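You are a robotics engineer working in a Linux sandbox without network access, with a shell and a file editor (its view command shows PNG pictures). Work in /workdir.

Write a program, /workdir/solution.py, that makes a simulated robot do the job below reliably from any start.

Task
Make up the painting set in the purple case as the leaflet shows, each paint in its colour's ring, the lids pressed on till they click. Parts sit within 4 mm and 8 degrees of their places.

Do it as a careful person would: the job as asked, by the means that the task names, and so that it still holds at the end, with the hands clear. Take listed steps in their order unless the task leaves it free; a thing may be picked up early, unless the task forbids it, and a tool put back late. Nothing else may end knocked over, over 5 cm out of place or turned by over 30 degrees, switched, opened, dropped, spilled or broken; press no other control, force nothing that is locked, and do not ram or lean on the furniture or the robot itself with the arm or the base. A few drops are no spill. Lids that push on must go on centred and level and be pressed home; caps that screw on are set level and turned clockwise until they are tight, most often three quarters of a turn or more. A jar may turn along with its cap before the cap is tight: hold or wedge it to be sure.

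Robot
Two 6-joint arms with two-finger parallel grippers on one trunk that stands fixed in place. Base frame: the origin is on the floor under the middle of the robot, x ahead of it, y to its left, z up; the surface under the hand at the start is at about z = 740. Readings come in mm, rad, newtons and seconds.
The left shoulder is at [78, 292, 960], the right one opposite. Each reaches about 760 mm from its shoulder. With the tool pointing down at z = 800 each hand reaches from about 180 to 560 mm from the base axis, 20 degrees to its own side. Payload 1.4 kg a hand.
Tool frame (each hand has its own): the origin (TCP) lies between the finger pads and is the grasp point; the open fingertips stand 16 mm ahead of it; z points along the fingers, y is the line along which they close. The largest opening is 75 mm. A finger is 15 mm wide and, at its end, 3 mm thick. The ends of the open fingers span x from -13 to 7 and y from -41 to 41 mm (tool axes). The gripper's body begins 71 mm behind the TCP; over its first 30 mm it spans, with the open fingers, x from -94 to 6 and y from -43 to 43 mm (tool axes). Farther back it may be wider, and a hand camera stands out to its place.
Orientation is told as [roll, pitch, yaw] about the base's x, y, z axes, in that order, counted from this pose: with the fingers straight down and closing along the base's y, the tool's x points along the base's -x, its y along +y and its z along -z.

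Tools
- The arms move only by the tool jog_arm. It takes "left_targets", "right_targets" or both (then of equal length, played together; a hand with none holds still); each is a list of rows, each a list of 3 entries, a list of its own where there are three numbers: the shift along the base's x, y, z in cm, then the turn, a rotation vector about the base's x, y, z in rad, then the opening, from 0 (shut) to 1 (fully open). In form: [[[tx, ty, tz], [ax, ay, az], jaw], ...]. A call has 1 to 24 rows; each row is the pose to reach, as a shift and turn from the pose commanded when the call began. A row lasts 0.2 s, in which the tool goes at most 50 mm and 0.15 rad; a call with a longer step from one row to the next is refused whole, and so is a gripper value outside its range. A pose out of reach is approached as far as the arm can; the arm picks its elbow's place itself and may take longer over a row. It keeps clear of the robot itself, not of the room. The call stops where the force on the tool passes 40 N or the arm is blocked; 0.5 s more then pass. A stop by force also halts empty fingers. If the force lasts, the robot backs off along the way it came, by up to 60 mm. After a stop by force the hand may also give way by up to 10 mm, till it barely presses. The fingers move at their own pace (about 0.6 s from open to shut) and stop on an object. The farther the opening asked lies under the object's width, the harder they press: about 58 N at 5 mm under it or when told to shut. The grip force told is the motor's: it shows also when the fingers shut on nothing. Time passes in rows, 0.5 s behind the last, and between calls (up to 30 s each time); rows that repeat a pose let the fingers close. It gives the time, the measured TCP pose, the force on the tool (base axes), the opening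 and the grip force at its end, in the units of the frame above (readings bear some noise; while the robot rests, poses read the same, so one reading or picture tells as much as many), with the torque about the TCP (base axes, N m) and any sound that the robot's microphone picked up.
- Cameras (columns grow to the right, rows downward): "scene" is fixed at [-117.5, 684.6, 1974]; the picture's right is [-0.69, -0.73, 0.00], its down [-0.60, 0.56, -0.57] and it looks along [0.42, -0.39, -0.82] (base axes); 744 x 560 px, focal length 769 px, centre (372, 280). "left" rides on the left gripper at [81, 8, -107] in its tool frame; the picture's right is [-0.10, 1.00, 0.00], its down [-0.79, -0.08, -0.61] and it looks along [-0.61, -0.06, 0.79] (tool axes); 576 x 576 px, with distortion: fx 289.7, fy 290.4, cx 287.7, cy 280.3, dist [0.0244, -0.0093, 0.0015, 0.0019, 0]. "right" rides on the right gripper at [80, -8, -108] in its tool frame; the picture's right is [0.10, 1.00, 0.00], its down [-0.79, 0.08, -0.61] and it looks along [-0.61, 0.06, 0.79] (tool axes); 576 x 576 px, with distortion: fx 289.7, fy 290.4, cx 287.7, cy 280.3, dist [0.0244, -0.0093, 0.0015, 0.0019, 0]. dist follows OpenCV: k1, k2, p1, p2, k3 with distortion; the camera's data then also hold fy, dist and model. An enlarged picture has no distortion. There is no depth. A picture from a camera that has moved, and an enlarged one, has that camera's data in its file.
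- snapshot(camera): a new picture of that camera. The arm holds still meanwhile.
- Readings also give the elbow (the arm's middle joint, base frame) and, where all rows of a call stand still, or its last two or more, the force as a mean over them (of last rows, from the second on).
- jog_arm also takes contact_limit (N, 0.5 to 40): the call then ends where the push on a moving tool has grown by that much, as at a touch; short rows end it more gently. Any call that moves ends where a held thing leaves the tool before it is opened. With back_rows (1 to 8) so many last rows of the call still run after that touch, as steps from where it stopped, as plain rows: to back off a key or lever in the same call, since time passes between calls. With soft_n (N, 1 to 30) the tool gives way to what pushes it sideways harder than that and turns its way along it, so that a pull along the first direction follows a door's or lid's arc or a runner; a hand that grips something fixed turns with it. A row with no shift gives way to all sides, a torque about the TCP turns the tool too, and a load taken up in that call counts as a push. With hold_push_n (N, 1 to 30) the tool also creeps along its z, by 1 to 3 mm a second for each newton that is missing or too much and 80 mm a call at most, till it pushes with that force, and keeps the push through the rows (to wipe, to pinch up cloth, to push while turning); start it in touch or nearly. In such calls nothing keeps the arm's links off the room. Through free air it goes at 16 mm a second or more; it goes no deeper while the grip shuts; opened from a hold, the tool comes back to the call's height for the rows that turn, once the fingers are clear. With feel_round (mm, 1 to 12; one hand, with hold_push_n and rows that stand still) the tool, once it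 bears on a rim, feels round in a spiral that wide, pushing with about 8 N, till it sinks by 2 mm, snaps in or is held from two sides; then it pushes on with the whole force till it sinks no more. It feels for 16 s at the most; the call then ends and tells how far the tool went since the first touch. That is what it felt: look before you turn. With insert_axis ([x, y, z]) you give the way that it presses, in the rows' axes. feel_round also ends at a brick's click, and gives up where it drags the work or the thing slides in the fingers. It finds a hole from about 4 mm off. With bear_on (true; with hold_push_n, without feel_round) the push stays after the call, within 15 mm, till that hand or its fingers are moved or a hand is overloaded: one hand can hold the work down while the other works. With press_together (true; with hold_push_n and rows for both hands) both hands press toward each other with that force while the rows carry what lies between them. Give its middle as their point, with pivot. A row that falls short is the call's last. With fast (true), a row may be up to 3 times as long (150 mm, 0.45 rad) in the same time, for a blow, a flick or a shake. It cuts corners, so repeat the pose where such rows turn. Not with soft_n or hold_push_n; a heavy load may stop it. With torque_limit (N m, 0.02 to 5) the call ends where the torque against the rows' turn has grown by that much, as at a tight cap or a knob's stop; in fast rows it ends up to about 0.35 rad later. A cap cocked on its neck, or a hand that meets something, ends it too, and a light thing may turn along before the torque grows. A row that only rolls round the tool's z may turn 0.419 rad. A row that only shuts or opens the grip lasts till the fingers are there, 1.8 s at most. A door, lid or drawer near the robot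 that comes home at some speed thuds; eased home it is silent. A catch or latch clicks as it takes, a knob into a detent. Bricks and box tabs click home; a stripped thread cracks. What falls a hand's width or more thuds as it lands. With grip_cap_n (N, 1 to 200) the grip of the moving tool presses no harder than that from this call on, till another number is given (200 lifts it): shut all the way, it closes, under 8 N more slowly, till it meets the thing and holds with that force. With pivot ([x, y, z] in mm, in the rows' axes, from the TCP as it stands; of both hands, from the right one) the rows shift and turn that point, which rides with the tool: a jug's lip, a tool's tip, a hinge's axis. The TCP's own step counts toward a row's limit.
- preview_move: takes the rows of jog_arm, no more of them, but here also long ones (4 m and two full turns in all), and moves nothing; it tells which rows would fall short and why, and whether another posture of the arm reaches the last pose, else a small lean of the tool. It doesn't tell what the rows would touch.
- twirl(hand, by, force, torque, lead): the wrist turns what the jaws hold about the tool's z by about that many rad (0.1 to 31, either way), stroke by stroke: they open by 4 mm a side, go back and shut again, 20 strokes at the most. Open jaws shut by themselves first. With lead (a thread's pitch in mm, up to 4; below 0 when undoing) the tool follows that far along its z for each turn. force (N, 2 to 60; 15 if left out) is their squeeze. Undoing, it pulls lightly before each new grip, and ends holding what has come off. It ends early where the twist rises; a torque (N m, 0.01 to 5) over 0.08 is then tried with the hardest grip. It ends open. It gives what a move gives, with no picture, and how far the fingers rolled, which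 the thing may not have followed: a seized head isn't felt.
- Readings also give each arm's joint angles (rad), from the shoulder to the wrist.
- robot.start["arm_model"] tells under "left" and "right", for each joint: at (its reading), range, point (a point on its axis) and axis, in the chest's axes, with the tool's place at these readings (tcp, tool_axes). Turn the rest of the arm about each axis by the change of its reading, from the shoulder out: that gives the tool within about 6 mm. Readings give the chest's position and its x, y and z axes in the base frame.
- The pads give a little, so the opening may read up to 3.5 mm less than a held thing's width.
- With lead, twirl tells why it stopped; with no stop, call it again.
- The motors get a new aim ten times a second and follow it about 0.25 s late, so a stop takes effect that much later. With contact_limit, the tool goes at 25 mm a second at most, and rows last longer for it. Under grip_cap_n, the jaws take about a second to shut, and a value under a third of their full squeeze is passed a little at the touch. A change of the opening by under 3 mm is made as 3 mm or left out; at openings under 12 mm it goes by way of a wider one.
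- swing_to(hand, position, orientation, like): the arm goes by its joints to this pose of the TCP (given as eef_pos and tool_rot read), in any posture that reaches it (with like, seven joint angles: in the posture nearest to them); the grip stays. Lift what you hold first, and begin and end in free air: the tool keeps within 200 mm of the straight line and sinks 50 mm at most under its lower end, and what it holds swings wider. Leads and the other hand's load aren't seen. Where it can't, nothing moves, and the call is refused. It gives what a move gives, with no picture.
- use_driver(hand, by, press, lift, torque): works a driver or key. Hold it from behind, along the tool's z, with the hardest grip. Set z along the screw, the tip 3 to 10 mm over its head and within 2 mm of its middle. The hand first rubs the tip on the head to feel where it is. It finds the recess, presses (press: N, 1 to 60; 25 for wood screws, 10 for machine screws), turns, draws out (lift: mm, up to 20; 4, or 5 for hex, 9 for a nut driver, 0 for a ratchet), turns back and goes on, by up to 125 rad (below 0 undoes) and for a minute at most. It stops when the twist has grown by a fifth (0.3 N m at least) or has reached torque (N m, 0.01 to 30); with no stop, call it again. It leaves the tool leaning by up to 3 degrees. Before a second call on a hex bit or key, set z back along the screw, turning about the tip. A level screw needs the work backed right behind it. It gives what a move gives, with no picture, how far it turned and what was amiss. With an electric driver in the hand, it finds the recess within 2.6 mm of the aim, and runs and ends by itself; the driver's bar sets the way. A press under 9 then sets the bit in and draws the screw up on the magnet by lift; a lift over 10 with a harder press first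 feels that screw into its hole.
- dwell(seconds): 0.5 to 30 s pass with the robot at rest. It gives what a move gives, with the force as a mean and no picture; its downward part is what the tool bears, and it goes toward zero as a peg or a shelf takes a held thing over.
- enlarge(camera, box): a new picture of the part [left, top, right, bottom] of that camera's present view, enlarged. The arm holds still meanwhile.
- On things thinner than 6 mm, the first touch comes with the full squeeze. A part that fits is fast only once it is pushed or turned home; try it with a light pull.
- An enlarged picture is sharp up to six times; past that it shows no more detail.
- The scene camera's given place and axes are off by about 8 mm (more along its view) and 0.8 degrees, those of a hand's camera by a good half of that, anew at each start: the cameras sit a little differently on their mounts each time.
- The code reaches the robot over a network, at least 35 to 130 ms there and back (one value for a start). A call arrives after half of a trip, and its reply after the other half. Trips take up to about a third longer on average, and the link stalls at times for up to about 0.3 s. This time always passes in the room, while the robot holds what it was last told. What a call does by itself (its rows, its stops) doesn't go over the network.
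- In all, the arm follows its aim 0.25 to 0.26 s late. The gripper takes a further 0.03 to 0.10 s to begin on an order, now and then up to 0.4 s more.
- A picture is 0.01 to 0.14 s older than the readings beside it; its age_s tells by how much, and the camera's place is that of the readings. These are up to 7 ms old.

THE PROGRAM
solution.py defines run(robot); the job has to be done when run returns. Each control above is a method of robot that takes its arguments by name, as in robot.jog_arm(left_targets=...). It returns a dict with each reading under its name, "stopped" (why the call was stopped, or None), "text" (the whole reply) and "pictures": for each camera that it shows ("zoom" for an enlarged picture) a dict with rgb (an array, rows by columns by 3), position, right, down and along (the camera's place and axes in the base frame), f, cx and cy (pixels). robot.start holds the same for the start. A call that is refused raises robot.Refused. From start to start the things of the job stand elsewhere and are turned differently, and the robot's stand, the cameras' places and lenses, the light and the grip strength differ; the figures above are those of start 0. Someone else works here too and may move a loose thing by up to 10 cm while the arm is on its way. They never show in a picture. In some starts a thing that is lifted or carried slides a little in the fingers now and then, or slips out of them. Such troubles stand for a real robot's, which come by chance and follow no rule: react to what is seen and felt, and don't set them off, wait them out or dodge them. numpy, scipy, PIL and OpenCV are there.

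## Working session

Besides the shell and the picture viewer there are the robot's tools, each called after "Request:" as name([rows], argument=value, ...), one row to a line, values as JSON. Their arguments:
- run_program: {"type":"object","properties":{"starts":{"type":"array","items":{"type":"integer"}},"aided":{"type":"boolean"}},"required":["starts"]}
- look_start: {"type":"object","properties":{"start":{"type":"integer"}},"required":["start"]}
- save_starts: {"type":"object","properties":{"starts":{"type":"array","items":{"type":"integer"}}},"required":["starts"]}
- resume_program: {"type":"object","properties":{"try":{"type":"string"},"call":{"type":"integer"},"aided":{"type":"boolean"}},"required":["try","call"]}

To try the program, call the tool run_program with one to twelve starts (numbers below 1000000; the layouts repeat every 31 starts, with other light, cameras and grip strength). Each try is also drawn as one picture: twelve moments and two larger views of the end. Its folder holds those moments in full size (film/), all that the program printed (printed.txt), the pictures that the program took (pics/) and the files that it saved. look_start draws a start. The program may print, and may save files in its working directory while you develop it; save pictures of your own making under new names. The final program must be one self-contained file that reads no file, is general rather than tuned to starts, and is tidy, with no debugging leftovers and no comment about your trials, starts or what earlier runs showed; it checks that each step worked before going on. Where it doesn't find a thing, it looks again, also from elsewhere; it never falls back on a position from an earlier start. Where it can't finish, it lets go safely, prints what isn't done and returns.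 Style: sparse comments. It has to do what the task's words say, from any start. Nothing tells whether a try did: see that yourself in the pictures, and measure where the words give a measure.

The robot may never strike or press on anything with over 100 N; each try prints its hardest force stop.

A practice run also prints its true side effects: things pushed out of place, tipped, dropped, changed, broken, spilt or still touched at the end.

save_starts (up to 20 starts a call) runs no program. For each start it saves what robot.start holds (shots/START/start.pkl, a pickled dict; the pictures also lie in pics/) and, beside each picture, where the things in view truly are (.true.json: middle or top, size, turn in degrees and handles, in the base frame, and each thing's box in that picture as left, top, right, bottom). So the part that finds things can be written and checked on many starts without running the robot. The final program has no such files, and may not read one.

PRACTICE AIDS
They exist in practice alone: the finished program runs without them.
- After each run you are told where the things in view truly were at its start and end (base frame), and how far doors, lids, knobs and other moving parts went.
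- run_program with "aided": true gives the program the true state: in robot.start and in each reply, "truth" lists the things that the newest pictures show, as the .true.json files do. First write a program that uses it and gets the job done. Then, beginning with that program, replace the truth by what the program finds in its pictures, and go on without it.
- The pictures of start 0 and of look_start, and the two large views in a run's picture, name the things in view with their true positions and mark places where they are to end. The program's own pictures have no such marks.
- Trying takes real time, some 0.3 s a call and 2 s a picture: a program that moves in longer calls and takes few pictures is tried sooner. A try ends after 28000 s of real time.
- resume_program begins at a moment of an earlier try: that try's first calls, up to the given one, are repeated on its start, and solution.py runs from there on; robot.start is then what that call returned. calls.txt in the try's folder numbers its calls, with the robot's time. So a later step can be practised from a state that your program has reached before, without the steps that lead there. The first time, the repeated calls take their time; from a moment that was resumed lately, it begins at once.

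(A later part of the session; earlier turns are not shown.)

```bash
cd /workdir && cat src/10_base.py src/15_shapes.py src/20_view.py src/30_case.py
```

```text
import contextlib
import copy
import itertools

import numpy as np
import cv2
from scipy.optimize import least_squares
from scipy.spatial.transform import Rotation

TABLE = 740.0
SIDE = {"left": 1.0, "right": -1.0}
DOWN = np.diag([-1.0, 1.0, -1.0])
DEG = np.pi / 180
UP = np.array([0.0, 0.0, 1.0])


def turn(axis, a):
    R = np.zeros(np.shape(a) + (3, 3))
    i, j = (axis + 1) % 3, (axis + 2) % 3
    R[..., axis, axis] = 1
    R[..., i, i] = R[..., j, j] = np.cos(a)
    R[..., j, i], R[..., i, j] = np.sin(a), -np.sin(a)
    return R


def rx(a):
    return turn(0, a)


def ry(a):
    return turn(1, a)


def rz(a):
    return turn(2, a)


def expm(v):
    return cv2.Rodrigues(np.asarray(v, float))[0]


def logm(R):
    return Rotation.from_matrix(R).as_rotvec()


def vec(*parts):
    return np.stack(np.broadcast_arrays(*parts), -1).astype(float)


def pose(p=(0, 0, 0), R=np.eye(3)):
    T = np.zeros(np.broadcast_shapes(np.shape(p)[:-1], R.shape[:-2]) + (4, 4))
    T[..., :3, :3], T[..., :3, 3], T[..., 3, 3] = R, p, 1
    return T


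def flat(x, y, yaw=0.0, z=TABLE):
    return pose(vec(x, y, z), rz(yaw))


def raised(T, dz):
    return pose(vec(0, 0, dz)) @ T


def inv(T):
    R = T[..., :3, :3].swapaxes(-1, -2)
    return pose(-(R @ T[..., :3, 3:])[..., 0], R)


def apply(T, P):
    if T.ndim == 2:
        return np.asarray(P) @ T[:3, :3].T + T[:3, 3]
    return np.asarray(P) @ T[..., :3, :3].swapaxes(-1, -2) + T[..., None, :3, 3]


def nudged(T, x):
    """T shifted by x[:3] and turned about its own origin by x[3:], both in the outer frame."""
    return pose(T[:3, 3] + x[:3], expm(x[3:]) @ T[:3, :3])


def between(A, B):
    return np.r_[B[:3, 3] - A[:3, 3], logm(B[:3, :3] @ A[:3, :3].T)]


def yaw_of(T):
    return np.arctan2(T[..., 1, 0] - T[..., 0, 1], T[..., 0, 0] + T[..., 1, 1])


def wrap(a, period=2 * np.pi):
    return (a + period / 2) % period - period / 2


def norm(v):
    return np.linalg.norm(v, axis=-1)


def unit(v):
    return v / (norm(v)[..., None] + 1e-12)


def lifted(P, z):
    return np.c_[P, np.broadcast_to(z, len(P))]


def circle(r, n=48):
    a = np.arange(n) * 2 * np.pi / n
    return r * np.c_[np.cos(a), np.sin(a)]


def resample(P, step):
    Q = np.r_[P, P[:1]]
    s = np.r_[0, np.cumsum(norm(np.diff(Q, axis=0)))]
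    t = np.linspace(0, s[-1], int(round(s[-1] / step)), endpoint=False)
    return np.c_[np.interp(t, s, Q[:, 0]), np.interp(t, s, Q[:, 1])]


def outward(P):
    t = unit(np.roll(P, -1, 0) - np.roll(P, 1, 0))
    return np.c_[t[:, 1], -t[:, 0]]


def outline(text):
    return np.array(text.split(), float).reshape(-1, 2) / 10


# Outlines about their middles, as x y pairs in tenths of a millimetre.
POCKETS = {
    "star": """-4 234 -13 230 -20 223 -60 154 -87 125 -123 106 -206 88 -222 77 -224 72 -224 63 -215 45 -165 -11
        -146 -46 -140 -85 -146 -169 -142 -184 -135 -191 -131 -192 -121 -191 -37 -159 2 -153 41 -160 109 -191
        124 -194 134 -193 142 -187 147 -168 139 -88 144 -49 165 -9 221 55 224 64 223 74 217 82 208 86 130
        103 90 123 62 151 18 224 6 232""",
    "butterfly": """233 187 221 196 198 206 168 210 153 210 120 200 67 172 27 175 17 173 6 164 -16 130 -24 124 -33 120
        -43 120 -47 122 -71 147 -80 152 -90 154 -100 152 -124 135 -129 133 -198 141 -238 133 -263 117 -278
        97 -287 74 -290 49 -288 35 -274 -3 -242 -41 -208 -62 -156 -78 -152 -81 -150 -85 -151 -90 -179 -126
        -184 -140 -186 -154 -184 -174 -178 -193 -169 -206 -152 -224 -140 -232 -121 -239 -96 -240 -81 -236
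        -41 -217 3 -169 16 -160 34 -152 64 -152 112 -165 152 -167 181 -161 210 -142 226 -117 231 -103 229
        -68 225 -59 212 -43 186 -29 179 -23 179 -18 182 -14 211 6 234 32 239 41 259 87 263 132 262 141 250
        169""",
    "daisy": """116 197 88 208 63 209 54 206 7 177 -3 176 -54 207 -64 208 -89 207 -103 204 -121 194 -132 185 -145
        169 -153 146 -150 96 -152 87 -160 81 -196 65 -215 48 -223 30 -228 16 -228 -14 -221 -38 -206 -58 -198
        -64 -157 -83 -154 -86 -151 -96 -153 -146 -151 -155 -137 -182 -118 -198 -90 -209 -60 -209 -46 -204 -9
        -179 1 -176 10 -180 52 -207 86 -209 96 -207 119 -197 144 -172 154 -144 150 -89 157 -83 198 -64 216
        -47 227 -19 228 11 227 21 220 40 211 51 196 64 159 80 152 87 150 96 151 151 149 161 139 178 125 192""",
    "frog": """261 8 252 31 244 44 179 106 139 181 132 188 116 199 82 209 58 208 48 205 4 181 -5 178 -15 177 -48
        188 -70 199 -104 204 -119 200 -127 195 -156 167 -161 159 -174 111 -183 93 -239 43 -248 32 -261 4
        -264 -35 -256 -69 -236 -104 -208 -132 -174 -154 -124 -175 -94 -181 -15 -187 50 -183 104 -174 156
        -157 196 -136 231 -108 248 -83 259 -61 264 -36 264 -11""",
    "heart": """-82 270 -116 262 -157 243 -192 215 -218 185 -241 146 -256 104 -264 65 -265 15 -256 -45 -239 -97 -212
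        -156 -183 -203 -150 -240 -113 -274 -81 -289 -42 -293 16 -278 87 -240 156 -191 216 -138 250 -95 275
        -46 289 8 291 62 286 97 273 135 248 166 228 181 171 201 81 206 2 257 -42 269""",
    "paw": """-64 251 -81 241 -91 230 -109 184 -128 148 -194 95 -201 88 -214 61 -218 46 -221 12 -216 -28 -206 -77
        -191 -119 -170 -153 -136 -189 -115 -204 -75 -224 -46 -232 8 -236 53 -230 91 -217 124 -195 141 -177
        170 -130 184 -104 218 -5 221 30 218 50 213 64 205 76 158 135 134 200 126 212 105 226 86 231 61 232
        27 222 18 222 -6 240 -15 245 -54 252""",
}


def given_pose(picture):
    u, _, vt = np.linalg.svd(np.array([picture["right"], picture["down"], picture["along"]]).T)
    return pose(picture["position"], u @ vt)


class View:
    """An undistorted picture. Camera poses are given apart from it, as frame-from-camera."""

    def __init__(self, picture, name=None, white=(5.44, 5.42, 5.34)):
        self.name, self.rgb, self.given = name, picture["rgb"], given_pose(picture)
        self.f = picture["f"]
        self.centre = np.array([picture["cx"], picture["cy"]]) - 0.5
        self.size = np.array(self.rgb.shape[1::-1])
        self.smooth = cv2.GaussianBlur(self.rgb.astype(np.float32), (0, 0), 0.8)
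        self.log = np.log(self.smooth + 10)
        self.hidden = np.zeros(self.rgb.shape[:2], np.uint8)
        self.white = white_of(self.log[::4, ::4], white)
        self.light = self.white.mean()

    def about(self, cam, P, radius):
        """A copy whose white has the tint of the light round a point."""
        view = copy.copy(self)
        u = self.project(cam, P + vec(*np.mgrid[-1:1:70j, -1:1:70j], 0) * radius)
        view.white = self.light + chroma(white_of(sample(self.log, u)[self.shows(u)], self.white))
        return view

    def project(self, cam, P):
        v = (np.asarray(P) - cam[:3, 3]) @ cam[:3, :3]
        return self.f * v[..., :2] / np.maximum(v[..., 2:], 1e-3) + self.centre

    def rays(self, cam, u):
        u = np.asarray(u, float)
        return np.concatenate([(u - self.centre) / self.f, np.ones(u.shape[:-1] + (1,))], -1) @ cam[:3, :3].T

    def ground(self, cam, u, z):
        d = self.rays(cam, u)
        return cam[:3, 3] + d * (z - cam[2, 3]) / np.minimum(d[..., 2:], -1e-3)

    def plan_view(self, cam, z, low, high, step):
        """The log colours on a level grid (rows along y), where they show, and the grid's points."""
        X, Y = np.meshgrid(np.arange(low[0], high[0], step), np.arange(low[1], high[1], step))
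        P = vec(X, Y, z)
        u = self.project(cam, P)
        return sample(self.log, u), self.shows(u), P

    def shows(self, u, margin=2):
        ok = ((u > margin) & (u < self.size - 1 - margin)).all(-1)
        i = np.where(ok[..., None], u, 0).astype(int)
        return ok & (self.hidden[i[..., 1], i[..., 0]] == 0)

    def hide(self, u, grow=0, mask=None):
        mask = self.hidden if mask is None else mask
        hull = cv2.convexHull(np.clip(u, -9000, 9000).round().astype(np.int32))
        cv2.fillConvexPoly(mask, hull, 1)
        if grow:
            cv2.polylines(mask, [hull], True, 1, int(2 * grow) + 1)

    def slopes(self, cam, P, n):
        """How far points move along the picture normals n per unit of their own shift."""
        v = (P - cam[:3, 3]) @ cam[:3, :3]
        g = np.c_[n, -(n * v[:, :2]).sum(1) / v[:, 2]] * self.f / v[:, 2:]
        return g @ cam[:3, :3].T

    def normals(self, cam, P, along, across):
        u = self.project(cam, P)
        t = unit(self.project(cam, P + 0.1 * along) - u)
        n = np.c_[t[:, 1], -t[:, 0]]
        side = ((self.project(cam, P + 0.1 * across) - u) * n).sum(1)
        return u, n * np.where(side < 0, -1, 1)[:, None]


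def sample(image, u):
    u = np.clip(u, -1e4, 1e4).astype(np.float32)
    return cv2.remap(image, u[..., 0], u[..., 1], cv2.INTER_LINEAR, borderMode=cv2.BORDER_REPLICATE)


def peak(g, k):
    i = np.arange(len(k))
    k = np.clip(k, 1, g.shape[1] - 2)
    a, b, c = g[i, k - 1], g[i, k], g[i, k + 1]
    return k + np.clip(0.5 * (a - c) / np.minimum(a - 2 * b + c, -1e-9), -1, 1)


def scan(view, u, n, reach, measure):
    """Along each normal, the place where a measure of the log colour rises most.

    Gives its offset in pixels, its strength and the log colours before and behind it."""
    s = np.arange(-reach - 3, reach + 3.1, 0.5)
    line, beside = u[:, None] + s[None, :, None] * n[:, None], 1.3 * n[:, None, ::-1] * [1, -1]
    values = sum(sample(view.smooth, line + k * beside) for k in (-1, 0, 1)) / 3
    logs = np.log(values + 10)
    level = measure(logs)
    step = (level[:, 6:] - level[:, :-6])[:, 3:-3]
    k = (step * (1 - 0.35 * (s[6:-6] / reach) ** 2)).argmax(1)
    i = np.arange(len(k))
    sharp = norm(values[:, 2:] - values[:, :-2])
    near = abs(np.arange(sharp.shape[1]) - (k + 5)[:, None]) <= 3
    at = peak(sharp, (sharp * near).argmax(1))
    return s[0] + 0.5 * (at + 1), step[i, k], logs[i, k], logs[i, k + 12]


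def ridges(view, u, n, reach, most=4):
    """Along each normal, the offsets of the sharpest changes of colour, with weights from 0 to 1."""
    s = np.arange(-reach - 1, reach + 1.1, 0.5)
    line, beside = u[:, None] + s[None, :, None] * n[:, None], 1.3 * n[:, None, ::-1] * [1, -1]
    values = sum(sample(view.smooth, line + k * beside) for k in (-1, 0, 1)) / 3
    sharp = norm(values[:, 2:] - values[:, :-2])
    tops = np.pad((sharp[:, 1:-1] > sharp[:, 2:]) & (sharp[:, 1:-1] >= sharp[:, :-2]), ((0, 0), (1, 1))) * sharp
    order = np.argsort(-tops, 1)[:, :most]
    strength = np.take_along_axis(tops, order, 1)
    offsets = s[0] + 0.5 * (vec(*[peak(sharp, k) for k in order.T]) + 1)
    return offsets, strength ** 2 / (strength ** 2 + 6 ** 2)


def chroma(logs):
    return logs - logs.mean(-1, keepdims=True)


def greenness(logs):
    return logs[..., 1] - (logs[..., 0] + logs[..., 2]) / 2


def table_green(logs):
    return (abs(greenness(logs) - 0.18) < 0.09) & (logs[..., 1] > logs[..., 0])


def white_of(logs, otherwise):
    """The log colour that white has in the light which falls on the table."""
    table = logs[table_green(logs) & (logs.mean(-1) > 4.3)]
    if len(table) < 1200:
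        return np.array(otherwise)
    return np.percentile(table.mean(1), 65) + 0.28 + np.median(chroma(table), 0) + [0.07, -0.11, 0.04]


def purpleness(logs):
    return np.minimum(logs[..., 0], logs[..., 2]) - logs[..., 1]


def robust_step(J, r, prior, pull, scale):
    """One reweighted least-squares step for J x = r, with a prior that pulls toward x = pull."""
    w = 1 / (1 + (r / (4 * scale)) ** 2)
    for _ in range(5):
        H = J.T @ (J * w[:, None]) / scale ** 2
        x = np.linalg.solve(H + prior, J.T @ (w * r) / scale ** 2 + prior @ pull)
        w = 1 / (1 + ((r - J @ x) / (1.5 * scale)) ** 2) ** 2
    return x, H, r - J @ x


def stiffness(mm, deg):
    return np.diag(1 / np.r_[np.broadcast_to(mm, 3), np.broadcast_to(deg, 3) * DEG] ** 2)


# The case in its own frame: x along the row of rings, y toward it, z from the table.
FLOOR, FOAM, RING, RIM = 8.0, 16.0, 16.3, 17.6
FIGURES = {"star": (-68, 3), "butterfly": (0, 3), "daisy": (68, 3),
           "frog": (-68, -61), "heart": (0, -61), "paw": (68, -61)}
PAINTS = {"red": (-112, 68), "yellow": (-56, 68), "green": (0, 68), "blue": (56, 68), "pink": (112, 68)}
SLOTS = {"slot 1": (-128, -28), "slot 2": (128, -28)}
COLOURS = {"red": (205, 50, 45), "yellow": (225, 185, 40), "green": (60, 155, 75), "blue": (60, 125, 195),
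           "pink": (235, 130, 155), "wood": (170, 130, 75), "foam": (100, 55, 125), "handle": (210, 65, 85), "white": (200, 200, 200)}
TINT = {k: chroma(np.log(np.add(c, 10.0))) for k, c in COLOURS.items()}


def slot_outline():
    a = np.linspace(0, np.pi / 2, 5)
    quarter = np.r_[np.c_[15 + 6 * np.cos(a), 11 + 6 * np.sin(a)], [[5.75, 17], [5.75, 63.7]]]
    half = np.r_[quarter, quarter[::-1] * [-1, 1]]
    return np.r_[half, -half]


class CaseModel:
    GRID = 0.25

    def __init__(self):
        self.holes = {k: outline(POCKETS[k]) + c for k, c in FIGURES.items()}
        self.holes.update({k: slot_outline() + c for k, c in SLOTS.items()})
        self.holes.update({k: circle(15.7) + c for k, c in PAINTS.items()})
        cut = np.zeros((int(216 / self.GRID), int(328 / self.GRID)), np.uint8)
        for P in self.holes.values():
            cv2.fillPoly(cut, [np.round(self.cell(P) * 16).astype(np.int32)], 1, shift=4)
        self.inside = cv2.distanceTransform(cut, cv2.DIST_L2, 5) * self.GRID
        self.lips = {k: (resample(P, 2.5), outward(resample(P, 2.5))) for k, P in self.holes.items()}

    def cell(self, P):
        return (P[..., :2] + [164, 108]) / self.GRID - 0.5

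    def depth_in_hole(self, P):
        return sample(self.inside, self.cell(P).reshape(-1, P.shape[-2], 2)).reshape(P.shape[:-1])

    def purple(self, P, eye):
        """Whether the foam is what shows at the points P of its top, seen from eye."""
        below = P + (P - eye) * (FOAM - FLOOR) / (eye[2] - FOAM)
        ok = (abs(P[..., :2]) < [154, 98]).all(-1)
        ok &= (self.depth_in_hole(P) == 0) | (self.depth_in_hole(below) == 0)
        for c in PAINTS.values():
            ok &= abs(norm(P[..., :2] - c) - 19) > 3
        return ok

    def edges(self, eye, filled):
        """The foam's borders that show from eye: points, directions into the foam, colours beyond."""
        parts = [(lifted(circle(22, 40) + c, RING), circle(1, 40), k) for k, c in PAINTS.items()]
        for axis, half, length in ((0, 154, 98), (1, 98, 154)):
            for sign in (-1, 1):
                P = np.zeros((length // 2, 2))
                P[:, axis], P[:, 1 - axis] = sign * half, np.linspace(4 - length, length - 4, len(P))
                N = np.zeros_like(P)
                N[:, axis] = -sign
                parts.append((lifted(P, RIM if eye[axis] * sign > half else FOAM), N, "wood"))
        for name, (P, N) in self.lips.items():
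            if name in filled or name in PAINTS:
                continue
            far = ((P - eye[:2]) * N).sum(1) > 0
            z = np.where(far, FLOOR, FOAM)
            other = lifted(P, z) + (lifted(P, z) - eye) * ((FOAM + FLOOR - 2 * z) / (z - eye[2]))[:, None]
            ok = self.depth_in_hole(other - lifted(N, 0)) > 1
            parts.append((lifted(P, z)[ok], N[ok], "wood"))
        return (np.concatenate([p[0] for p in parts]), lifted(np.concatenate([p[1] for p in parts]), 0),
                np.concatenate([np.tile(TINT[p[2]], (len(p[0]), 1)) for p in parts]))


CASE = CaseModel()


def align_case_roughly(view, cam, prior):
    """Brings the camera's pose in the case's frame near by matching blurred maps of purple."""
    seen = np.clip((purpleness(view.log) - 0.12) / 0.16, 0, 1).astype(np.float32)
    first = cam
    X, Y = np.meshgrid(np.arange(-210, 211, 3.0), np.arange(-156, 157, 3.0))
    P = np.stack([X, Y, np.full_like(X, FOAM)], -1)
    for blur in (7, 7, 7, 4, 4, 4, 4, 2.5, 2.5, 2.5, 1.5, 1.5):
        u = view.project(cam, P)
        ok = view.shows(u).astype(np.float32)
        if ok.sum() < 300:
            break
        cover = cv2.GaussianBlur(ok, (0, 0), blur) + 1e-3
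        have, want = [cv2.GaussianBlur(m * ok, (0, 0), blur) / cover
                      for m in (sample(seen, u), CASE.purple(P, cam[:3, 3]).astype(np.float32))]
        gy, gx = np.gradient((have + want) / 2, 3.0)
        use = (ok > 0) & (cover > 0.5)
        d = P[use] - cam[:3, 3]
        g = np.c_[gx[use], gy[use], -(gx[use] * d[:, 0] + gy[use] * d[:, 1]) / d[:, 2]]
        x = robust_step(np.c_[g, np.cross(d, g)], (have - want)[use], prior * blur ** 2,
                        between(cam, first), 0.2)[0]
        cam = nudged(cam, x)
    return cam


def align_case(view, cam, prior, filled=(), reaches=(9, 6, 4, 3), start=None):
    """Fits the camera's pose in the case's frame to the foam's borders.

    Gives the pose, its information matrix, and the count and share of the border points that agree."""
    first, H, good, share = cam, np.zeros((6, 6)), 0, 0.0
    cam = cam if start is None else start
    for reach in reaches:
        P, N, beyond = CASE.edges(cam[:3, 3], filled)
        u, n = view.normals(cam, P, np.cross(UP, N), N)
        shown = view.shows(u) & view.shows(u + 3 * n) & view.shows(u - 3 * n)
        if shown.sum() < 20:
            return cam, H, 0, 0.0
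        P, u, n, beyond = P[shown], u[shown], n[shown], beyond[shown]
        change = unit(TINT["foam"] - beyond)
        offset, strength, before, behind = scan(view, u, n, reach, lambda c: (c * change[:, None]).sum(2))
        ok = (strength > 0.1) & (purpleness(behind) > 0.08)
        ok &= (unit(chroma(before)) * unit(beyond)).sum(1) > 0.3
        if ok.sum() < 20:
            return cam, H, 0, 0.0
        g = view.slopes(cam, P[ok], n[ok])
        x, H, r = robust_step(-np.c_[g, np.cross(P[ok] - cam[:3, 3], g)], offset[ok], prior,
                              between(cam, first), max(0.6, reach / 5))
        cam = nudged(cam, x)
        good = int((abs(r) < 1).sum())
        share = good / shown.sum()
    return cam, H / 4, good, share


def find_case(view, cam):
    """Searches the whole table; gives the case's pose or None."""
    logs, shown, P = view.plan_view(cam, TABLE + FOAM, (0, -700), (1000, 700), 5.0)
    seen = np.where(shown, np.where(purpleness(logs) > 0.2, 1, -1), 0).astype(np.float32)
    grid = vec(*np.meshgrid(np.arange(-210, 211, 5.0), np.arange(-210, 211, 5.0)), FOAM)
    guesses = []
    for yaw in np.arange(0, 360, 6) * DEG:
        Q = grid @ rz(yaw)
        template = np.where(CASE.purple(Q, np.array([0, 0, 1e6])), 1, -0.3 * (abs(Q[..., :2]) < [180, 124]).all(-1))
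        score = cv2.filter2D(seen, -1, template.astype(np.float32), borderType=cv2.BORDER_CONSTANT)
        guesses.append((score.max(), *P.reshape(-1, 3)[score.argmax(), :2], yaw))
    best, most = None, 0
    for _, x, y, yaw in sorted(guesses, reverse=True)[:2]:
        for case in (flat(x, y, yaw), flat(x, y, yaw + np.pi)):
            eye = align_case_roughly(view, inv(case) @ cam, stiffness(40, 3))
            eye, _, good, share = align_case(view, eye, stiffness(15, 1), reaches=(4, 3, 2))
            if good > max(most, 100) and share > 0.35:
                middle = view.ground(cam, view.project(eye, np.array([[0, 0, FOAM], [100, 0, FOAM]])), TABLE + FOAM)
                best, most = flat(*middle[0, :2], np.arctan2(*(middle[1] - middle[0])[1::-1])), good
    return best
```

```bash
cd /workdir && cat src/35_gripper.py src/36_parts.py
```

```text
# A finger's corners in the tool frame, with y counted outward from its pad.
FINGER_BACK = np.array([[5.7, 2.7, 16.0], [5.7, 7.0, -10.5], [5.7, 24.3, -51.5]])
FINGER_PAD = np.array([[5.3, 0.2, 16.5], [-6.5, 0.1, 16.2], [-18.5, 0.1, 2.5], [-46, 1.9, -27.5]])


def on_finger(P, side, opening):
    return (np.asarray(P, float) + [0, opening / 2, 0]) * [1, side, 1]


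def along_line(corners, step):
    s = np.r_[0, np.cumsum(norm(np.diff(corners, axis=0)))]
    t = np.linspace(0, s[-1], int(s[-1] / step) + 2)
    return vec(*[np.interp(t, s, c) for c in corners.T])


def hide_gripper(view, mount, margin):
    view.hidden[:] = 0
    grow = margin * view.f / 130
    tip = np.r_[FINGER_BACK[:2], FINGER_PAD[:3]]
    base = np.r_[FINGER_BACK[1:], FINGER_PAD[2:], [[5.7, 28, -64], [-70, 2, -58], [5.7, 0, -64]]]
    for side in (-1, 1):
        for P in (tip, base):
            view.hide(view.project(mount, on_finger(P, side, view.opening)), grow)
    view.hide(view.project(mount, [[x, y, z] for y in (-66, 66) for x, z in ((6, -53), (10, -125))]), grow)


def align_fingers(view, mount, reaches):
    """Fits the camera's pose in the tool frame to the fingers' outlines; gives it and its information matrix."""
    parts = []
    for side in (-1, 1):
        for line, inward in ((FINGER_BACK, (0, -1, 0)), (FINGER_PAD, (0, 1, 0)),
                             (np.array([[5.5, 0.9, 16.4], [5.5, 1.9, 16.4]]), (0, 0, -1))):
            P = on_finger(along_line(line, 1.5 if len(line) > 2 else 0.2), side, view.opening)
            P = P[1:-1][(P[1:-1, 2] > -40) & (P[1:-1, 0] > -36)]
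            parts.append((P, unit(np.gradient(P, axis=0)), np.tile(np.multiply(inward, [1, side, 1]), (len(P), 1))))
    P, along, inward = [np.concatenate(p) for p in zip(*parts)]
    first, H = mount, None
    for reach in reaches:
        u, n = view.normals(mount, P, along, inward)
        offset, strength, _, behind = scan(view, u, n, reach, lambda c: -np.minimum(c.max(2), 4.7))
        ok = (strength > 0.2) & (abs(chroma(behind)).max(1) < 0.2)
        if ok.sum() < 40:
            return first, None
        g = view.slopes(mount, P[ok], n[ok])
        x, H, r = robust_step(-np.c_[g, np.cross(P[ok] - mount[:3, 3], g)], offset[ok], stiffness(4, 0.4),
                              between(mount, first), max(0.5, reach / 5))
        mount = nudged(mount, x)
    return mount, H / 6 if (abs(r) < 1).sum() > 0.45 * len(P) else None


def hide_arm(view, cam, frames):
    ball = np.r_[np.eye(3), -np.eye(3), unit(np.indices((2, 2, 2)).reshape(3, -1).T - 0.5)]
    joints = list(frames[:5, :3, 3]) + list(apply(frames[5], [[-44, 0, -70], [0, 0, -20]]))
    for A, B in zip(joints, joints[1:]):
        P = np.r_[A + 55 * ball, B + 55 * ball]
        if ((P - cam[:3, 3]) @ cam[:3, 2]).min() > 30:
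            view.hide(view.project(cam, P))


def hand_points(mount):
    """Points on the hand's outside, and for each the way it goes along y as the fingers open."""
    finger = [along_line(line, step) for line, step in (
        (np.r_[FINGER_BACK, [[5.7, 28, -64]]], 6), (np.array([[5.7, 0, 16.3], [5.7, 0, -40]]), 8),
        (np.array([[5.7, 2.7, 16.3], [-7, 2.7, 16.3], [-19, 5, 2.5], [-72, 20, -56]]), 6),
        (np.array([[5.7, 0, 16.3], [-7, 0, 16.3], [-19, 0, 2.5], [-72, 2, -56]]), 8))]
    finger = np.concatenate(finger)
    body = [along_line(np.array([[x, -45, z], [x, 45, z]]), 15) for x, z in ((7, -56), (7, -100), (-94, -71))]
    body.append(np.array([[-85, y, z] for y in (-35, 35) for z in (-120, -180, -240)]))
    camera = [apply(mount, along_line(np.array([[-14, -10, z], [14, -10, z]]), 7)) for z in (1, -10, -22)]
    camera.append(apply(mount, [[x, 12, z] for x in (-14, 14) for z in (1, -22)]))
    fixed = np.concatenate(body + camera)
    return (np.r_[finger, finger * [1, -1, 1], fixed],
            np.r_[np.ones(len(finger)), -np.ones(len(finger)), np.zeros(len(fixed))])


class Upright:
    """A part with upright walls, in its own frame: z from its foot, turned as it lies in the case."""
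    GRID = 0.25

    def __init__(self, name, rim, height, rounding, symmetry, colour="white"):
        self.name, self.height, self.rounding, self.symmetry, self.colour = name, height, rounding, symmetry, colour
        self.spin = 0 if symmetry else 2
        self.rim = resample(rim, 1.5)
        self.out = outward(self.rim)
        self.radius = norm(self.rim).max()
        self.layers = [("wall", lifted(self.rim, z)) for z in np.linspace(0, height - rounding / 2, 7)]
        self.layers.append(("white", self.layers[-1][1]))
        inside = np.zeros((320, 320), np.uint8)
        cv2.fillPoly(inside, [np.round((rim / self.GRID + 159.5) * 16).astype(np.int32)], 1, shift=4)
        self.depth = cv2.distanceTransform(inside, cv2.DIST_L2, 5) * self.GRID

    def blocks(self, P, eye):
        """Whether the lines of sight through the points P pass through the part."""
        z = np.linspace(0.1, self.height - 0.1, 40)
        d = P - eye
        d[:, 2] = np.minimum(d[:, 2], -0.05 * norm(d[:, :2]))
        xy = P[:, None, :2] + d[:, None, :2] * ((z - P[:, 2:]) / d[:, 2:])[..., None]
        inset = self.rounding - np.sqrt(self.rounding ** 2 - np.maximum(z - self.height + self.rounding, 0) ** 2)
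        return (sample(self.depth, xy / self.GRID + 159.5) > inset + 0.3).any(1)

    def edges(self, eye):
        """The outline as seen from eye: points, tangents, inward directions and the colours inside."""
        N = lifted(self.out, 0)
        along, r = np.cross(UP, N), self.rounding
        centre = lifted(self.rim, self.height - r) - r * N
        ray = unit(centre - eye)
        away = (ray * N).sum(1)
        top = unit(N * abs(ray[:, 2:]) + UP * abs(away)[:, None])
        near = away < 0
        P = np.where(near[:, None], lifted(self.rim, 0), centre + r * top)
        N = np.where(near[:, None], unit(N - UP), top)
        grazing = np.flatnonzero(near != np.roll(near, 1))
        for z in np.arange(2, self.height - r, 1.5):
            P = np.r_[P, lifted(self.rim[grazing], z)]
            N, along = np.r_[N, lifted(self.out[grazing], 0)], np.r_[along, np.tile(UP, (len(grazing), 1))]
        free = ~self.blocks(P + 0.6 * N, eye)
        return P[free], along[free], -N[free], np.zeros((free.sum(), 3))

    def creases(self, eye):
        return self.edges(eye)[:2]


class Pot(Upright):
    LABEL, NECK, MOUTH, PAINT = 0.9, 21.0, 13.33, 27.7

    def __init__(self, colour):
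        super().__init__(colour, circle(15, 96), 30.0, 1.6, 0, colour)
        hue = "red" if colour == "pink" else colour
        self.layers = [(hue if z < self.NECK else "wall", lifted(self.rim, z)) for z in (0, 7, 14, 20, 21, 25, 30)]
        self.layers += [("white", lifted(self.rim, 30)), (hue, lifted(circle(12.8), 29.3))]

    def edges(self, eye):
        P, along, inward, tints = super().edges(eye)
        P[:, 2] = np.maximum(P[:, 2], self.LABEL)
        tints[P[:, 2] < self.NECK] = TINT[self.colour]
        N = lifted(circle(1, 56), 0)
        facing = (N * unit(eye * [1, 1, 0])).sum(1)
        band = (facing > 0.3) & (norm(eye[:2]) > 0.2 * eye[2])
        mouth = N * self.MOUTH + UP * np.where(facing > 0, 30, self.PAINT)[:, None]
        steep = eye[2] - 30 > np.where(facing > 0, 0.1, 0.6) * norm(eye[:2])
        more = np.r_[(N * 15 + UP * self.NECK)[band], mouth[steep]]
        around = np.cross(UP, unit(more * [1, 1, 0]))
        into = np.where(more[:, 2:] == self.NECK, -UP, np.cross(UP, around))
        return (np.r_[P, more], np.r_[along, around], np.r_[inward, into],
                np.r_[tints, np.tile(TINT[self.colour], (len(more), 1))])

    def creases(self, eye):
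        P, along = turned_lines(eye, 15, (self.LABEL, self.NECK, 29), ((14.1, 30), (self.MOUTH, 30)))
        paint = lifted(circle(self.MOUTH, 72), self.PAINT)
        paint = paint[norm((paint + (eye - paint) * (30 - self.PAINT) / max(eye[2] - self.PAINT, 1))[:, :2]) < self.MOUTH - 0.5]
        return np.r_[P, paint], np.r_[along, unit(np.cross(UP, paint))]


class Lid(Upright):
    def __init__(self):
        super().__init__("lid", circle(17.5, 96), 11.7, 1.3, 0)


def turned_lines(eye, radius, levels, on_top):
    """The lines on a round part that show from eye, as points and tangents."""
    N = lifted(circle(1, 72), 0)
    near = N[N @ unit(eye * [1, 1, 0]) > 0.35]
    rings = [near * radius + z * UP for z in levels] + [N * r + z * UP for r, z in on_top if eye[2] > z + 8]
    P = np.concatenate(rings)
    turn_off = np.arccos(min(radius / norm(eye[:2]), 1))
    z = np.arange(levels[0] + 1, levels[-1], 1.0)
    sides = np.concatenate([radius * rz(a) @ unit(eye * [1, 1, 0]) + z[:, None] * UP for a in (turn_off, -turn_off)])
    return np.r_[P, sides], np.r_[unit(np.cross(UP, P)), np.tile(UP, (len(sides), 1))]


class Brush:
    """Lies along y with its bristles ahead."""
    name, symmetry, spin, height, radius = "brush", 1, 1, 10.0, 63.0
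    END, FERRULE, BRISTLES, TIP = -62.5, 27.5, 44.5, 62.5

    def __init__(self):
        self.rim = resample(np.array([[5, self.END], [5, self.TIP], [-5, self.TIP], [-5, self.END]]), 2.5)
        self.out = outward(self.rim)
        spans = (("red", self.END, self.FERRULE), ("grey", self.FERRULE, self.BRISTLES), ("tan", self.BRISTLES, 60))
        self.layers = [(hue, np.array([[w, a, z], [w, b, z], [-w, b, z], [-w, a, z]]))
                       for w, z in ((3.5, 1.5), (5, 5), (3.5, 8.5)) for hue, a, b in spans]

    def edges(self, eye):
        axis = np.array([0.0, 1.0, 0.0])
        y = np.arange(self.END + 2, self.FERRULE - 1, 2.0)
        centre = vec(0, np.r_[y, y], 5)
        N = unit(np.cross(centre - eye, axis)) * np.repeat([1, -1], len(y))[:, None]
        parts = [(centre + 5 * N, np.tile(axis, (len(N), 1)), -N)]
        ring = np.insert(circle(1, 40), 1, 0, axis=1)
        facing = ring @ unit((eye - [0, 0, 5]) * [1, 0, 1])
        for y, inward, shown in ((self.FERRULE, -axis, facing > 0.3),
                                 (self.END, axis, facing * np.sign(eye[1] - self.END) > 0.3)):
            parts.append((5 * ring[shown] + [0, y, 5], np.cross(ring[shown], axis), np.tile(inward, (shown.sum(), 1))))
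        P, along, inward = [np.concatenate(p) for p in zip(*parts)]
        return P, along, inward, np.tile(TINT["handle"], (len(P), 1))

    def creases(self, eye):
        return self.edges(eye)[:2]

    def head_shows(self, view, cam, T):
        """How much the ferrule and the bristles stand out from what lies beside them."""
        centre = apply(T, vec(0, np.arange(self.FERRULE + 3, self.TIP - 6), 5))
        aside = 8 * unit(np.cross(centre - cam[:3, 3], T[:3, 1]))
        u = view.project(cam, np.array([centre, centre + aside, centre - aside]))
        logs = sample(view.log, u)
        return (norm(logs[1:] - logs[0]).min(0).clip(0, 0.4) * view.shows(u).all(0)).mean()

    def right_way_round(self, view, cam, T):
        other = T @ flat(0, self.END + self.FERRULE, np.pi, 0)
        return max(T, other, key=lambda S: self.head_shows(view, cam, S))


class Sunk:
    """A part of which only what stands above a level shows."""

    def __init__(self, model, depth):
        self.whole, self.depth, self.name, self.spin, self.height = model, depth, model.name, model.spin, model.height

    def edges(self, eye):
        return self.above(self.whole.edges(eye))

    def creases(self, eye):
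        return self.above(self.whole.creases(eye))

    def above(self, lines):
        return [a[lines[0][:, 2] > self.depth] for a in lines]


def shrunk(P, by):
    P = resample(P, 0.5)
    Q = P - by * outward(P)
    return Q[norm(Q[:, None] - P).min(1) > by - 0.03]


MODELS = {name: Upright(name, shrunk(outline(POCKETS[name]), 1.0), height, rounding, symmetry)
          for name, height, rounding, symmetry in (("star", 16.7, 2.4, 5), ("butterfly", 16.1, 2.0, 1),
                                                   ("daisy", 16.1, 2.7, 6), ("frog", 16.7, 2.0, 1),
                                                   ("heart", 18.4, 1.8, 1), ("paw", 15.9, 1.7, 1))}
MODELS.update({colour: Pot(colour) for colour in PAINTS})
MODELS.update(lid=Lid(), brush=Brush())


def off_white(logs, white):
    d = logs - white
    return np.hypot(greenness(d), 0.25 * (d[..., 0] - d[..., 2]))


def hue_maps(logs, white):
    """For each hue, from -1 to 1, how much the pixels look like it."""
    c, light = chroma(logs - white), (logs - white).mean(-1)
    plain = (0.085 - off_white(logs, white)) / 0.04
    maps = {"white": np.minimum(plain, (light + 0.95) / 0.15), "grey": plain + 0.5,
            "tan": np.minimum((c[..., 0] - c[..., 2] - 0.12) / 0.1, (c[..., 0] - c[..., 1] + 0.02) / 0.03)}
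    maps["wall"] = np.maximum(maps["white"], np.minimum(maps["tan"], (0.6 - c[..., 0] + c[..., 2]) / 0.1).clip(-1, 0.5))
    for hue, tint, least in (("red", "handle", 0.2), ("yellow", "yellow", 0.6), ("green", "green", 0.33),
                             ("blue", "blue", 0.3)):
        amount = c @ unit(TINT[tint])
        maps[hue] = np.minimum((amount - least) / 0.08, (amount / (norm(c) + 1e-6) - 0.82) / 0.06)
    return {hue: m.clip(-1, 1).astype(np.float32) for hue, m in maps.items()}


def match(view, cam, spot, choices, span):
    """Slides silhouettes over the picture round a spot. Gives (score, model, pose), the best first."""
    middle = np.r_[spot[:2], spot[2] + 8]
    centre, scale = view.project(cam, middle), view.f / max((middle - cam[:3, 3]) @ cam[:3, 2], 30)
    half = int(max(model.radius for model, _ in choices) * 1.25 + 14)
    steps = np.arange(-half - span, half + span + 1)
    u = centre + scale * vec(*np.meshgrid(steps, steps))
    shown = view.shows(u)
    maps = {hue: m * shown for hue, m in hue_maps(sample(view.log, u), view.white).items()}
    found = []
    for model, yaw in choices:
        T = flat(*spot[:2], yaw, spot[2])
        hues = sorted({hue for hue, _ in model.layers})
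        drawn = np.zeros((2 * half + 1, 2 * half + 1), np.uint8)
        for hue, P in model.layers:
            corners = ((view.project(cam, apply(T, P)) - centre) / scale + half).clip(-999, 999)
            cv2.fillPoly(drawn, [np.round(corners * 8).astype(np.int32)], hues.index(hue) + 1, shift=3)
        score = sum(cv2.matchTemplate(maps[hue], (drawn == i + 1).astype(np.float32), cv2.TM_CCORR)
                    for i, hue in enumerate(hues))
        _, best, _, at = cv2.minMaxLoc(score)
        T[:2, 3] = view.ground(cam, centre + scale * (np.array(at) - span), middle[2])[:2]
        found.append((best, model, T))
    return sorted(found, key=lambda f: -f[0])


class Fit:
    """A part's pose fitted to its edges in a picture, with the share of the visible edge that agrees."""

    def __init__(self, view, cam, model, guess, prior, reaches=(4, 2.5, 1.5, 1), start=None):
        self.model, self.pose = model, guess if start is None else start
        self.share, self.shown, self.crisp = 0.0, 0.0, 0.0
        self.points = np.zeros((0, 2))  # dev
        scale = view.f / max((guess[:3, 3] - cam[:3, 3]) @ cam[:3, 2], 30)
        axis = np.r_[0, 0, 0, guess[:3, model.spin]] * bool(model.spin)
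        self.guess, self.prior, self.unspun = guess, prior, 1e6 * np.outer(axis, axis)
        prior = prior + self.unspun
        for reach in reaches:
            eye = inv(self.pose) @ cam
            P, along, inward, tints = model.edges(eye[:3, 3])
            u, n = view.normals(eye, P, along, inward)
            shown = view.shows(u) & view.shows(u - 3 * n)
            if shown.sum() < 12:
                self.share = 0.0
                return
            P, u, n, tints = apply(self.pose, P[shown]), u[shown], n[shown], tints[shown]
            pixels = max(round(reach * scale), 3)
            offset, strength, _, _ = scan(view, u, n, pixels, lambda c: self.likeness(c, tints, view.white))
            ok = (strength > 0.025) & view.shows(u + (offset[:, None] - 2) * n)
            g = view.slopes(cam, P[ok], n[ok])
            x, _, r = robust_step(np.c_[g, np.cross(P[ok] - self.pose[:3, 3], g)], offset[ok], prior,
                                  between(self.pose, guess), max(0.6, 0.25 * scale, pixels / 5))
            self.pose = nudged(self.pose, x)
            self.share = np.exp(-0.5 * (r / max(0.8, 0.45 * scale)) ** 2).sum() / len(u)
            self.shown = shown.mean()
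            self.points = u[ok] + offset[ok, None] * n[ok]  # dev

    def sharpen(self, view, cam, prior=None):
        """Moves the pose onto the sharpest lines nearby, trying several distances from the camera.

        The height of a figure's top is fitted too, as its relief shows in the outline."""
        prior = np.pad((self.prior if prior is None else prior) + self.unspun, (0, 1))
        prior[6, 6], x = 1.5 if self.model.name in FIGURES else 1e4, np.zeros(7)
        for ranges in ((0, -1.5, 1.5, -3, 3, -5, 5), (0,)):
            eye, middle = inv(self.pose) @ cam, apply(self.pose, UP * self.model.height / 2)
            scale = view.f / ((middle - cam[:3, 3]) @ cam[:3, 2])
            P, along = self.model.creases(eye[:3, 3])
            u, n = view.normals(eye, P, along, along)
            shown = view.shows(u)
            if shown.sum() < 12:
                return self
            top, P, u, n = P[shown, 2] > self.model.height / 2, apply(self.pose, P[shown]), u[shown], n[shown]
            offsets, weights = ridges(view, u, n, max(1.1 * scale, 3))
            g = view.slopes(cam, P, n)
            J = np.c_[g, np.cross(P - self.pose[:3, 3], g), top * (g @ self.pose[:3, 2])]
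            pull, tries, taller = np.r_[between(self.pose, self.guess), 0], [], x[6]
            for further in ranges:
                x = np.r_[further * unit(middle - cam[:3, 3]), 0, 0, 0, taller]
                for spread in np.maximum(scale * np.array([0.22, 0.15, 0.1, 0.07, 0.07, 0.07]), 0.5):
                    near = weights * np.exp(-0.5 * ((offsets - (J @ x)[:, None]) / spread) ** 2)
                    w = near / (near.sum(1, keepdims=True) + 0.15) / (2 * spread) ** 2
                    x = np.linalg.solve(J.T @ (J * w.sum(1)[:, None]) + prior, J.T @ (w * offsets).sum(1) + prior @ pull)
                tries.append((np.log1p(near.sum(1) / 0.15).sum() / 4 - 0.5 * (x - pull) @ prior @ (x - pull), x))
            x = max(tries, key=lambda t: t[0])[1]
            self.pose = nudged(self.pose, x[:6])
            self.crisp = (weights * np.exp(-0.5 * ((offsets - (J @ x)[:, None]) / max(0.2 * scale, 0.7)) ** 2)).max(1).mean()
        return self

    @staticmethod
    def likeness(logs, tints, white):
        pale = 0.3 * np.minimum((logs - white).mean(-1) + 0.7, 0) - np.minimum(off_white(logs, white), 0.3)
        coloured = 0.4 * ((logs - white) * unit(tints)[:, None]).sum(-1)
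        return np.where(tints.any(1)[:, None], coloured, pale)


LYING = stiffness([15, 15, 3], [1.5, 1.5, 15])
ASKEW = stiffness([15, 15, 4], [9, 9, 15])
FAR_OFF = stiffness([15, 15, 0.1], [0.5, 0.5, 15])


def paint_of(view, cam, T):
    """Tells red from pink by the deepest colour, as glare pales the paint."""
    side = 15 * unit((cam[:3, 3] - T[:3, 3]) * [1, 1, 0])
    depth = 0
    for P in (lifted(circle(7, 12), 28), np.array([rz(a) @ side + z * UP for a in (-0.5, 0, 0.5) for z in (8, 12, 16)])):
        u = view.project(cam, T[:3, 3] + P)
        logs = sample(view.log, u[None])[0]
        depth = max(depth, np.median((logs[:, 0] - logs[:, 1]) * view.shows(u)))
    return "red" if depth > 0.92 else "pink"


def best_fit(view, cam, spot, choices, span, prior, tries=4):
    view = view.about(cam, spot, 70)
    fits, found = [], match(view, cam, spot, choices, span)
    for score, model, T in found:
        if score < max(60, 0.7 * found[0][0]) or len(fits) == tries:
            break
        period = 2 * np.pi / max(model.symmetry, 1)
        if not any(f.model is model and abs(wrap(yaw_of(f.pose) - yaw_of(T), period)) < 16 * DEG for f in fits):
            fits.append(Fit(view, cam, model, T, prior))
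            fits[-1].merit = fits[-1].share + 0.5 * score / found[0][0]
    best = max(fits, key=lambda f: f.merit, default=None)
    if best is None or best.share < 0.6 or best.shown < 0.5:
        return None
    if best.model.name in ("red", "pink"):
        best.model = MODELS[paint_of(view, cam, best.pose)]
    if best.model.name == "brush":
        best.pose = best.model.right_way_round(view, cam, best.pose)
    return best


def turns_of(model):
    period = 360 / model.symmetry if model.symmetry else 1
    return [(model, a * DEG) for a in np.arange(0, period, 12)]


UPRIGHTS = [c for name, model in MODELS.items() if name not in ("pink", "brush") for c in turns_of(model)]


def detect(view, cam, low, high, skip, fit_at):
    """All the parts that show between two corners of the table, but for spots that `skip` turns down."""
    step = 2.0
    logs, shown, P = view.plan_view(cam, TABLE + 14, low, high, step)
    maps = {hue: np.where(shown, m, -1).astype(np.float32) for hue, m in hue_maps(logs, view.white).items()}
    reach = norm(vec(*np.mgrid[-30:31, -30:31])) * step
    disc, ring = [m.astype(np.float32) / m.sum() for m in (reach <= 11, abs(reach - 52) < 8)]
    thing = cv2.filter2D(np.max([maps[hue] for hue in ("white", "red", "yellow", "green", "blue")], 0), -1, disc)
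    bare = shown & (table_green(logs) | (logs.mean(-1) < view.light - 0.8))
    thing[cv2.filter2D(bare.astype(np.float32), -1, ring) < 0.25 * cv2.filter2D(shown.astype(np.float32), -1, ring)] = -1
    thing = cv2.GaussianBlur(thing, (0, 0), 3)
    fits = []
    for _ in range(40):
        i = np.unravel_index(thing.argmax(), thing.shape)
        if thing[i] < 0.25:
            break
        fit = None if skip(P[i]) else fit_at(view, P[i][:2], UPRIGHTS, 16)
        thing[norm(P - P[i]) < 22] = -1
        if fit and not any(norm(f.pose[:2, 3] - fit.pose[:2, 3]) < 20 for f in fits):
            fits.append(fit)
            thing[norm(P[..., :2] - fit.pose[:2, 3]) < fit.model.radius + 6] = -1
    count, labels = cv2.connectedComponents((maps["red"] > 0).astype(np.uint8))
    for label in range(1, count):
        points = P[labels == label]
        if 80 < len(points) < 600 and not skip(points.mean(0)):
            middle, (w, h), angle = cv2.minAreaRect(points[:, :2].astype(np.float32))
            if max(w, h) > 50 and min(w, h) < 35:
                yaw = angle * DEG + (w > h) * np.pi / 2
                fits.append(fit_at(view, np.array(middle), [(MODELS["brush"], yaw + a) for a in (0, np.pi)], 35))
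    return [f for f in fits if f]
```

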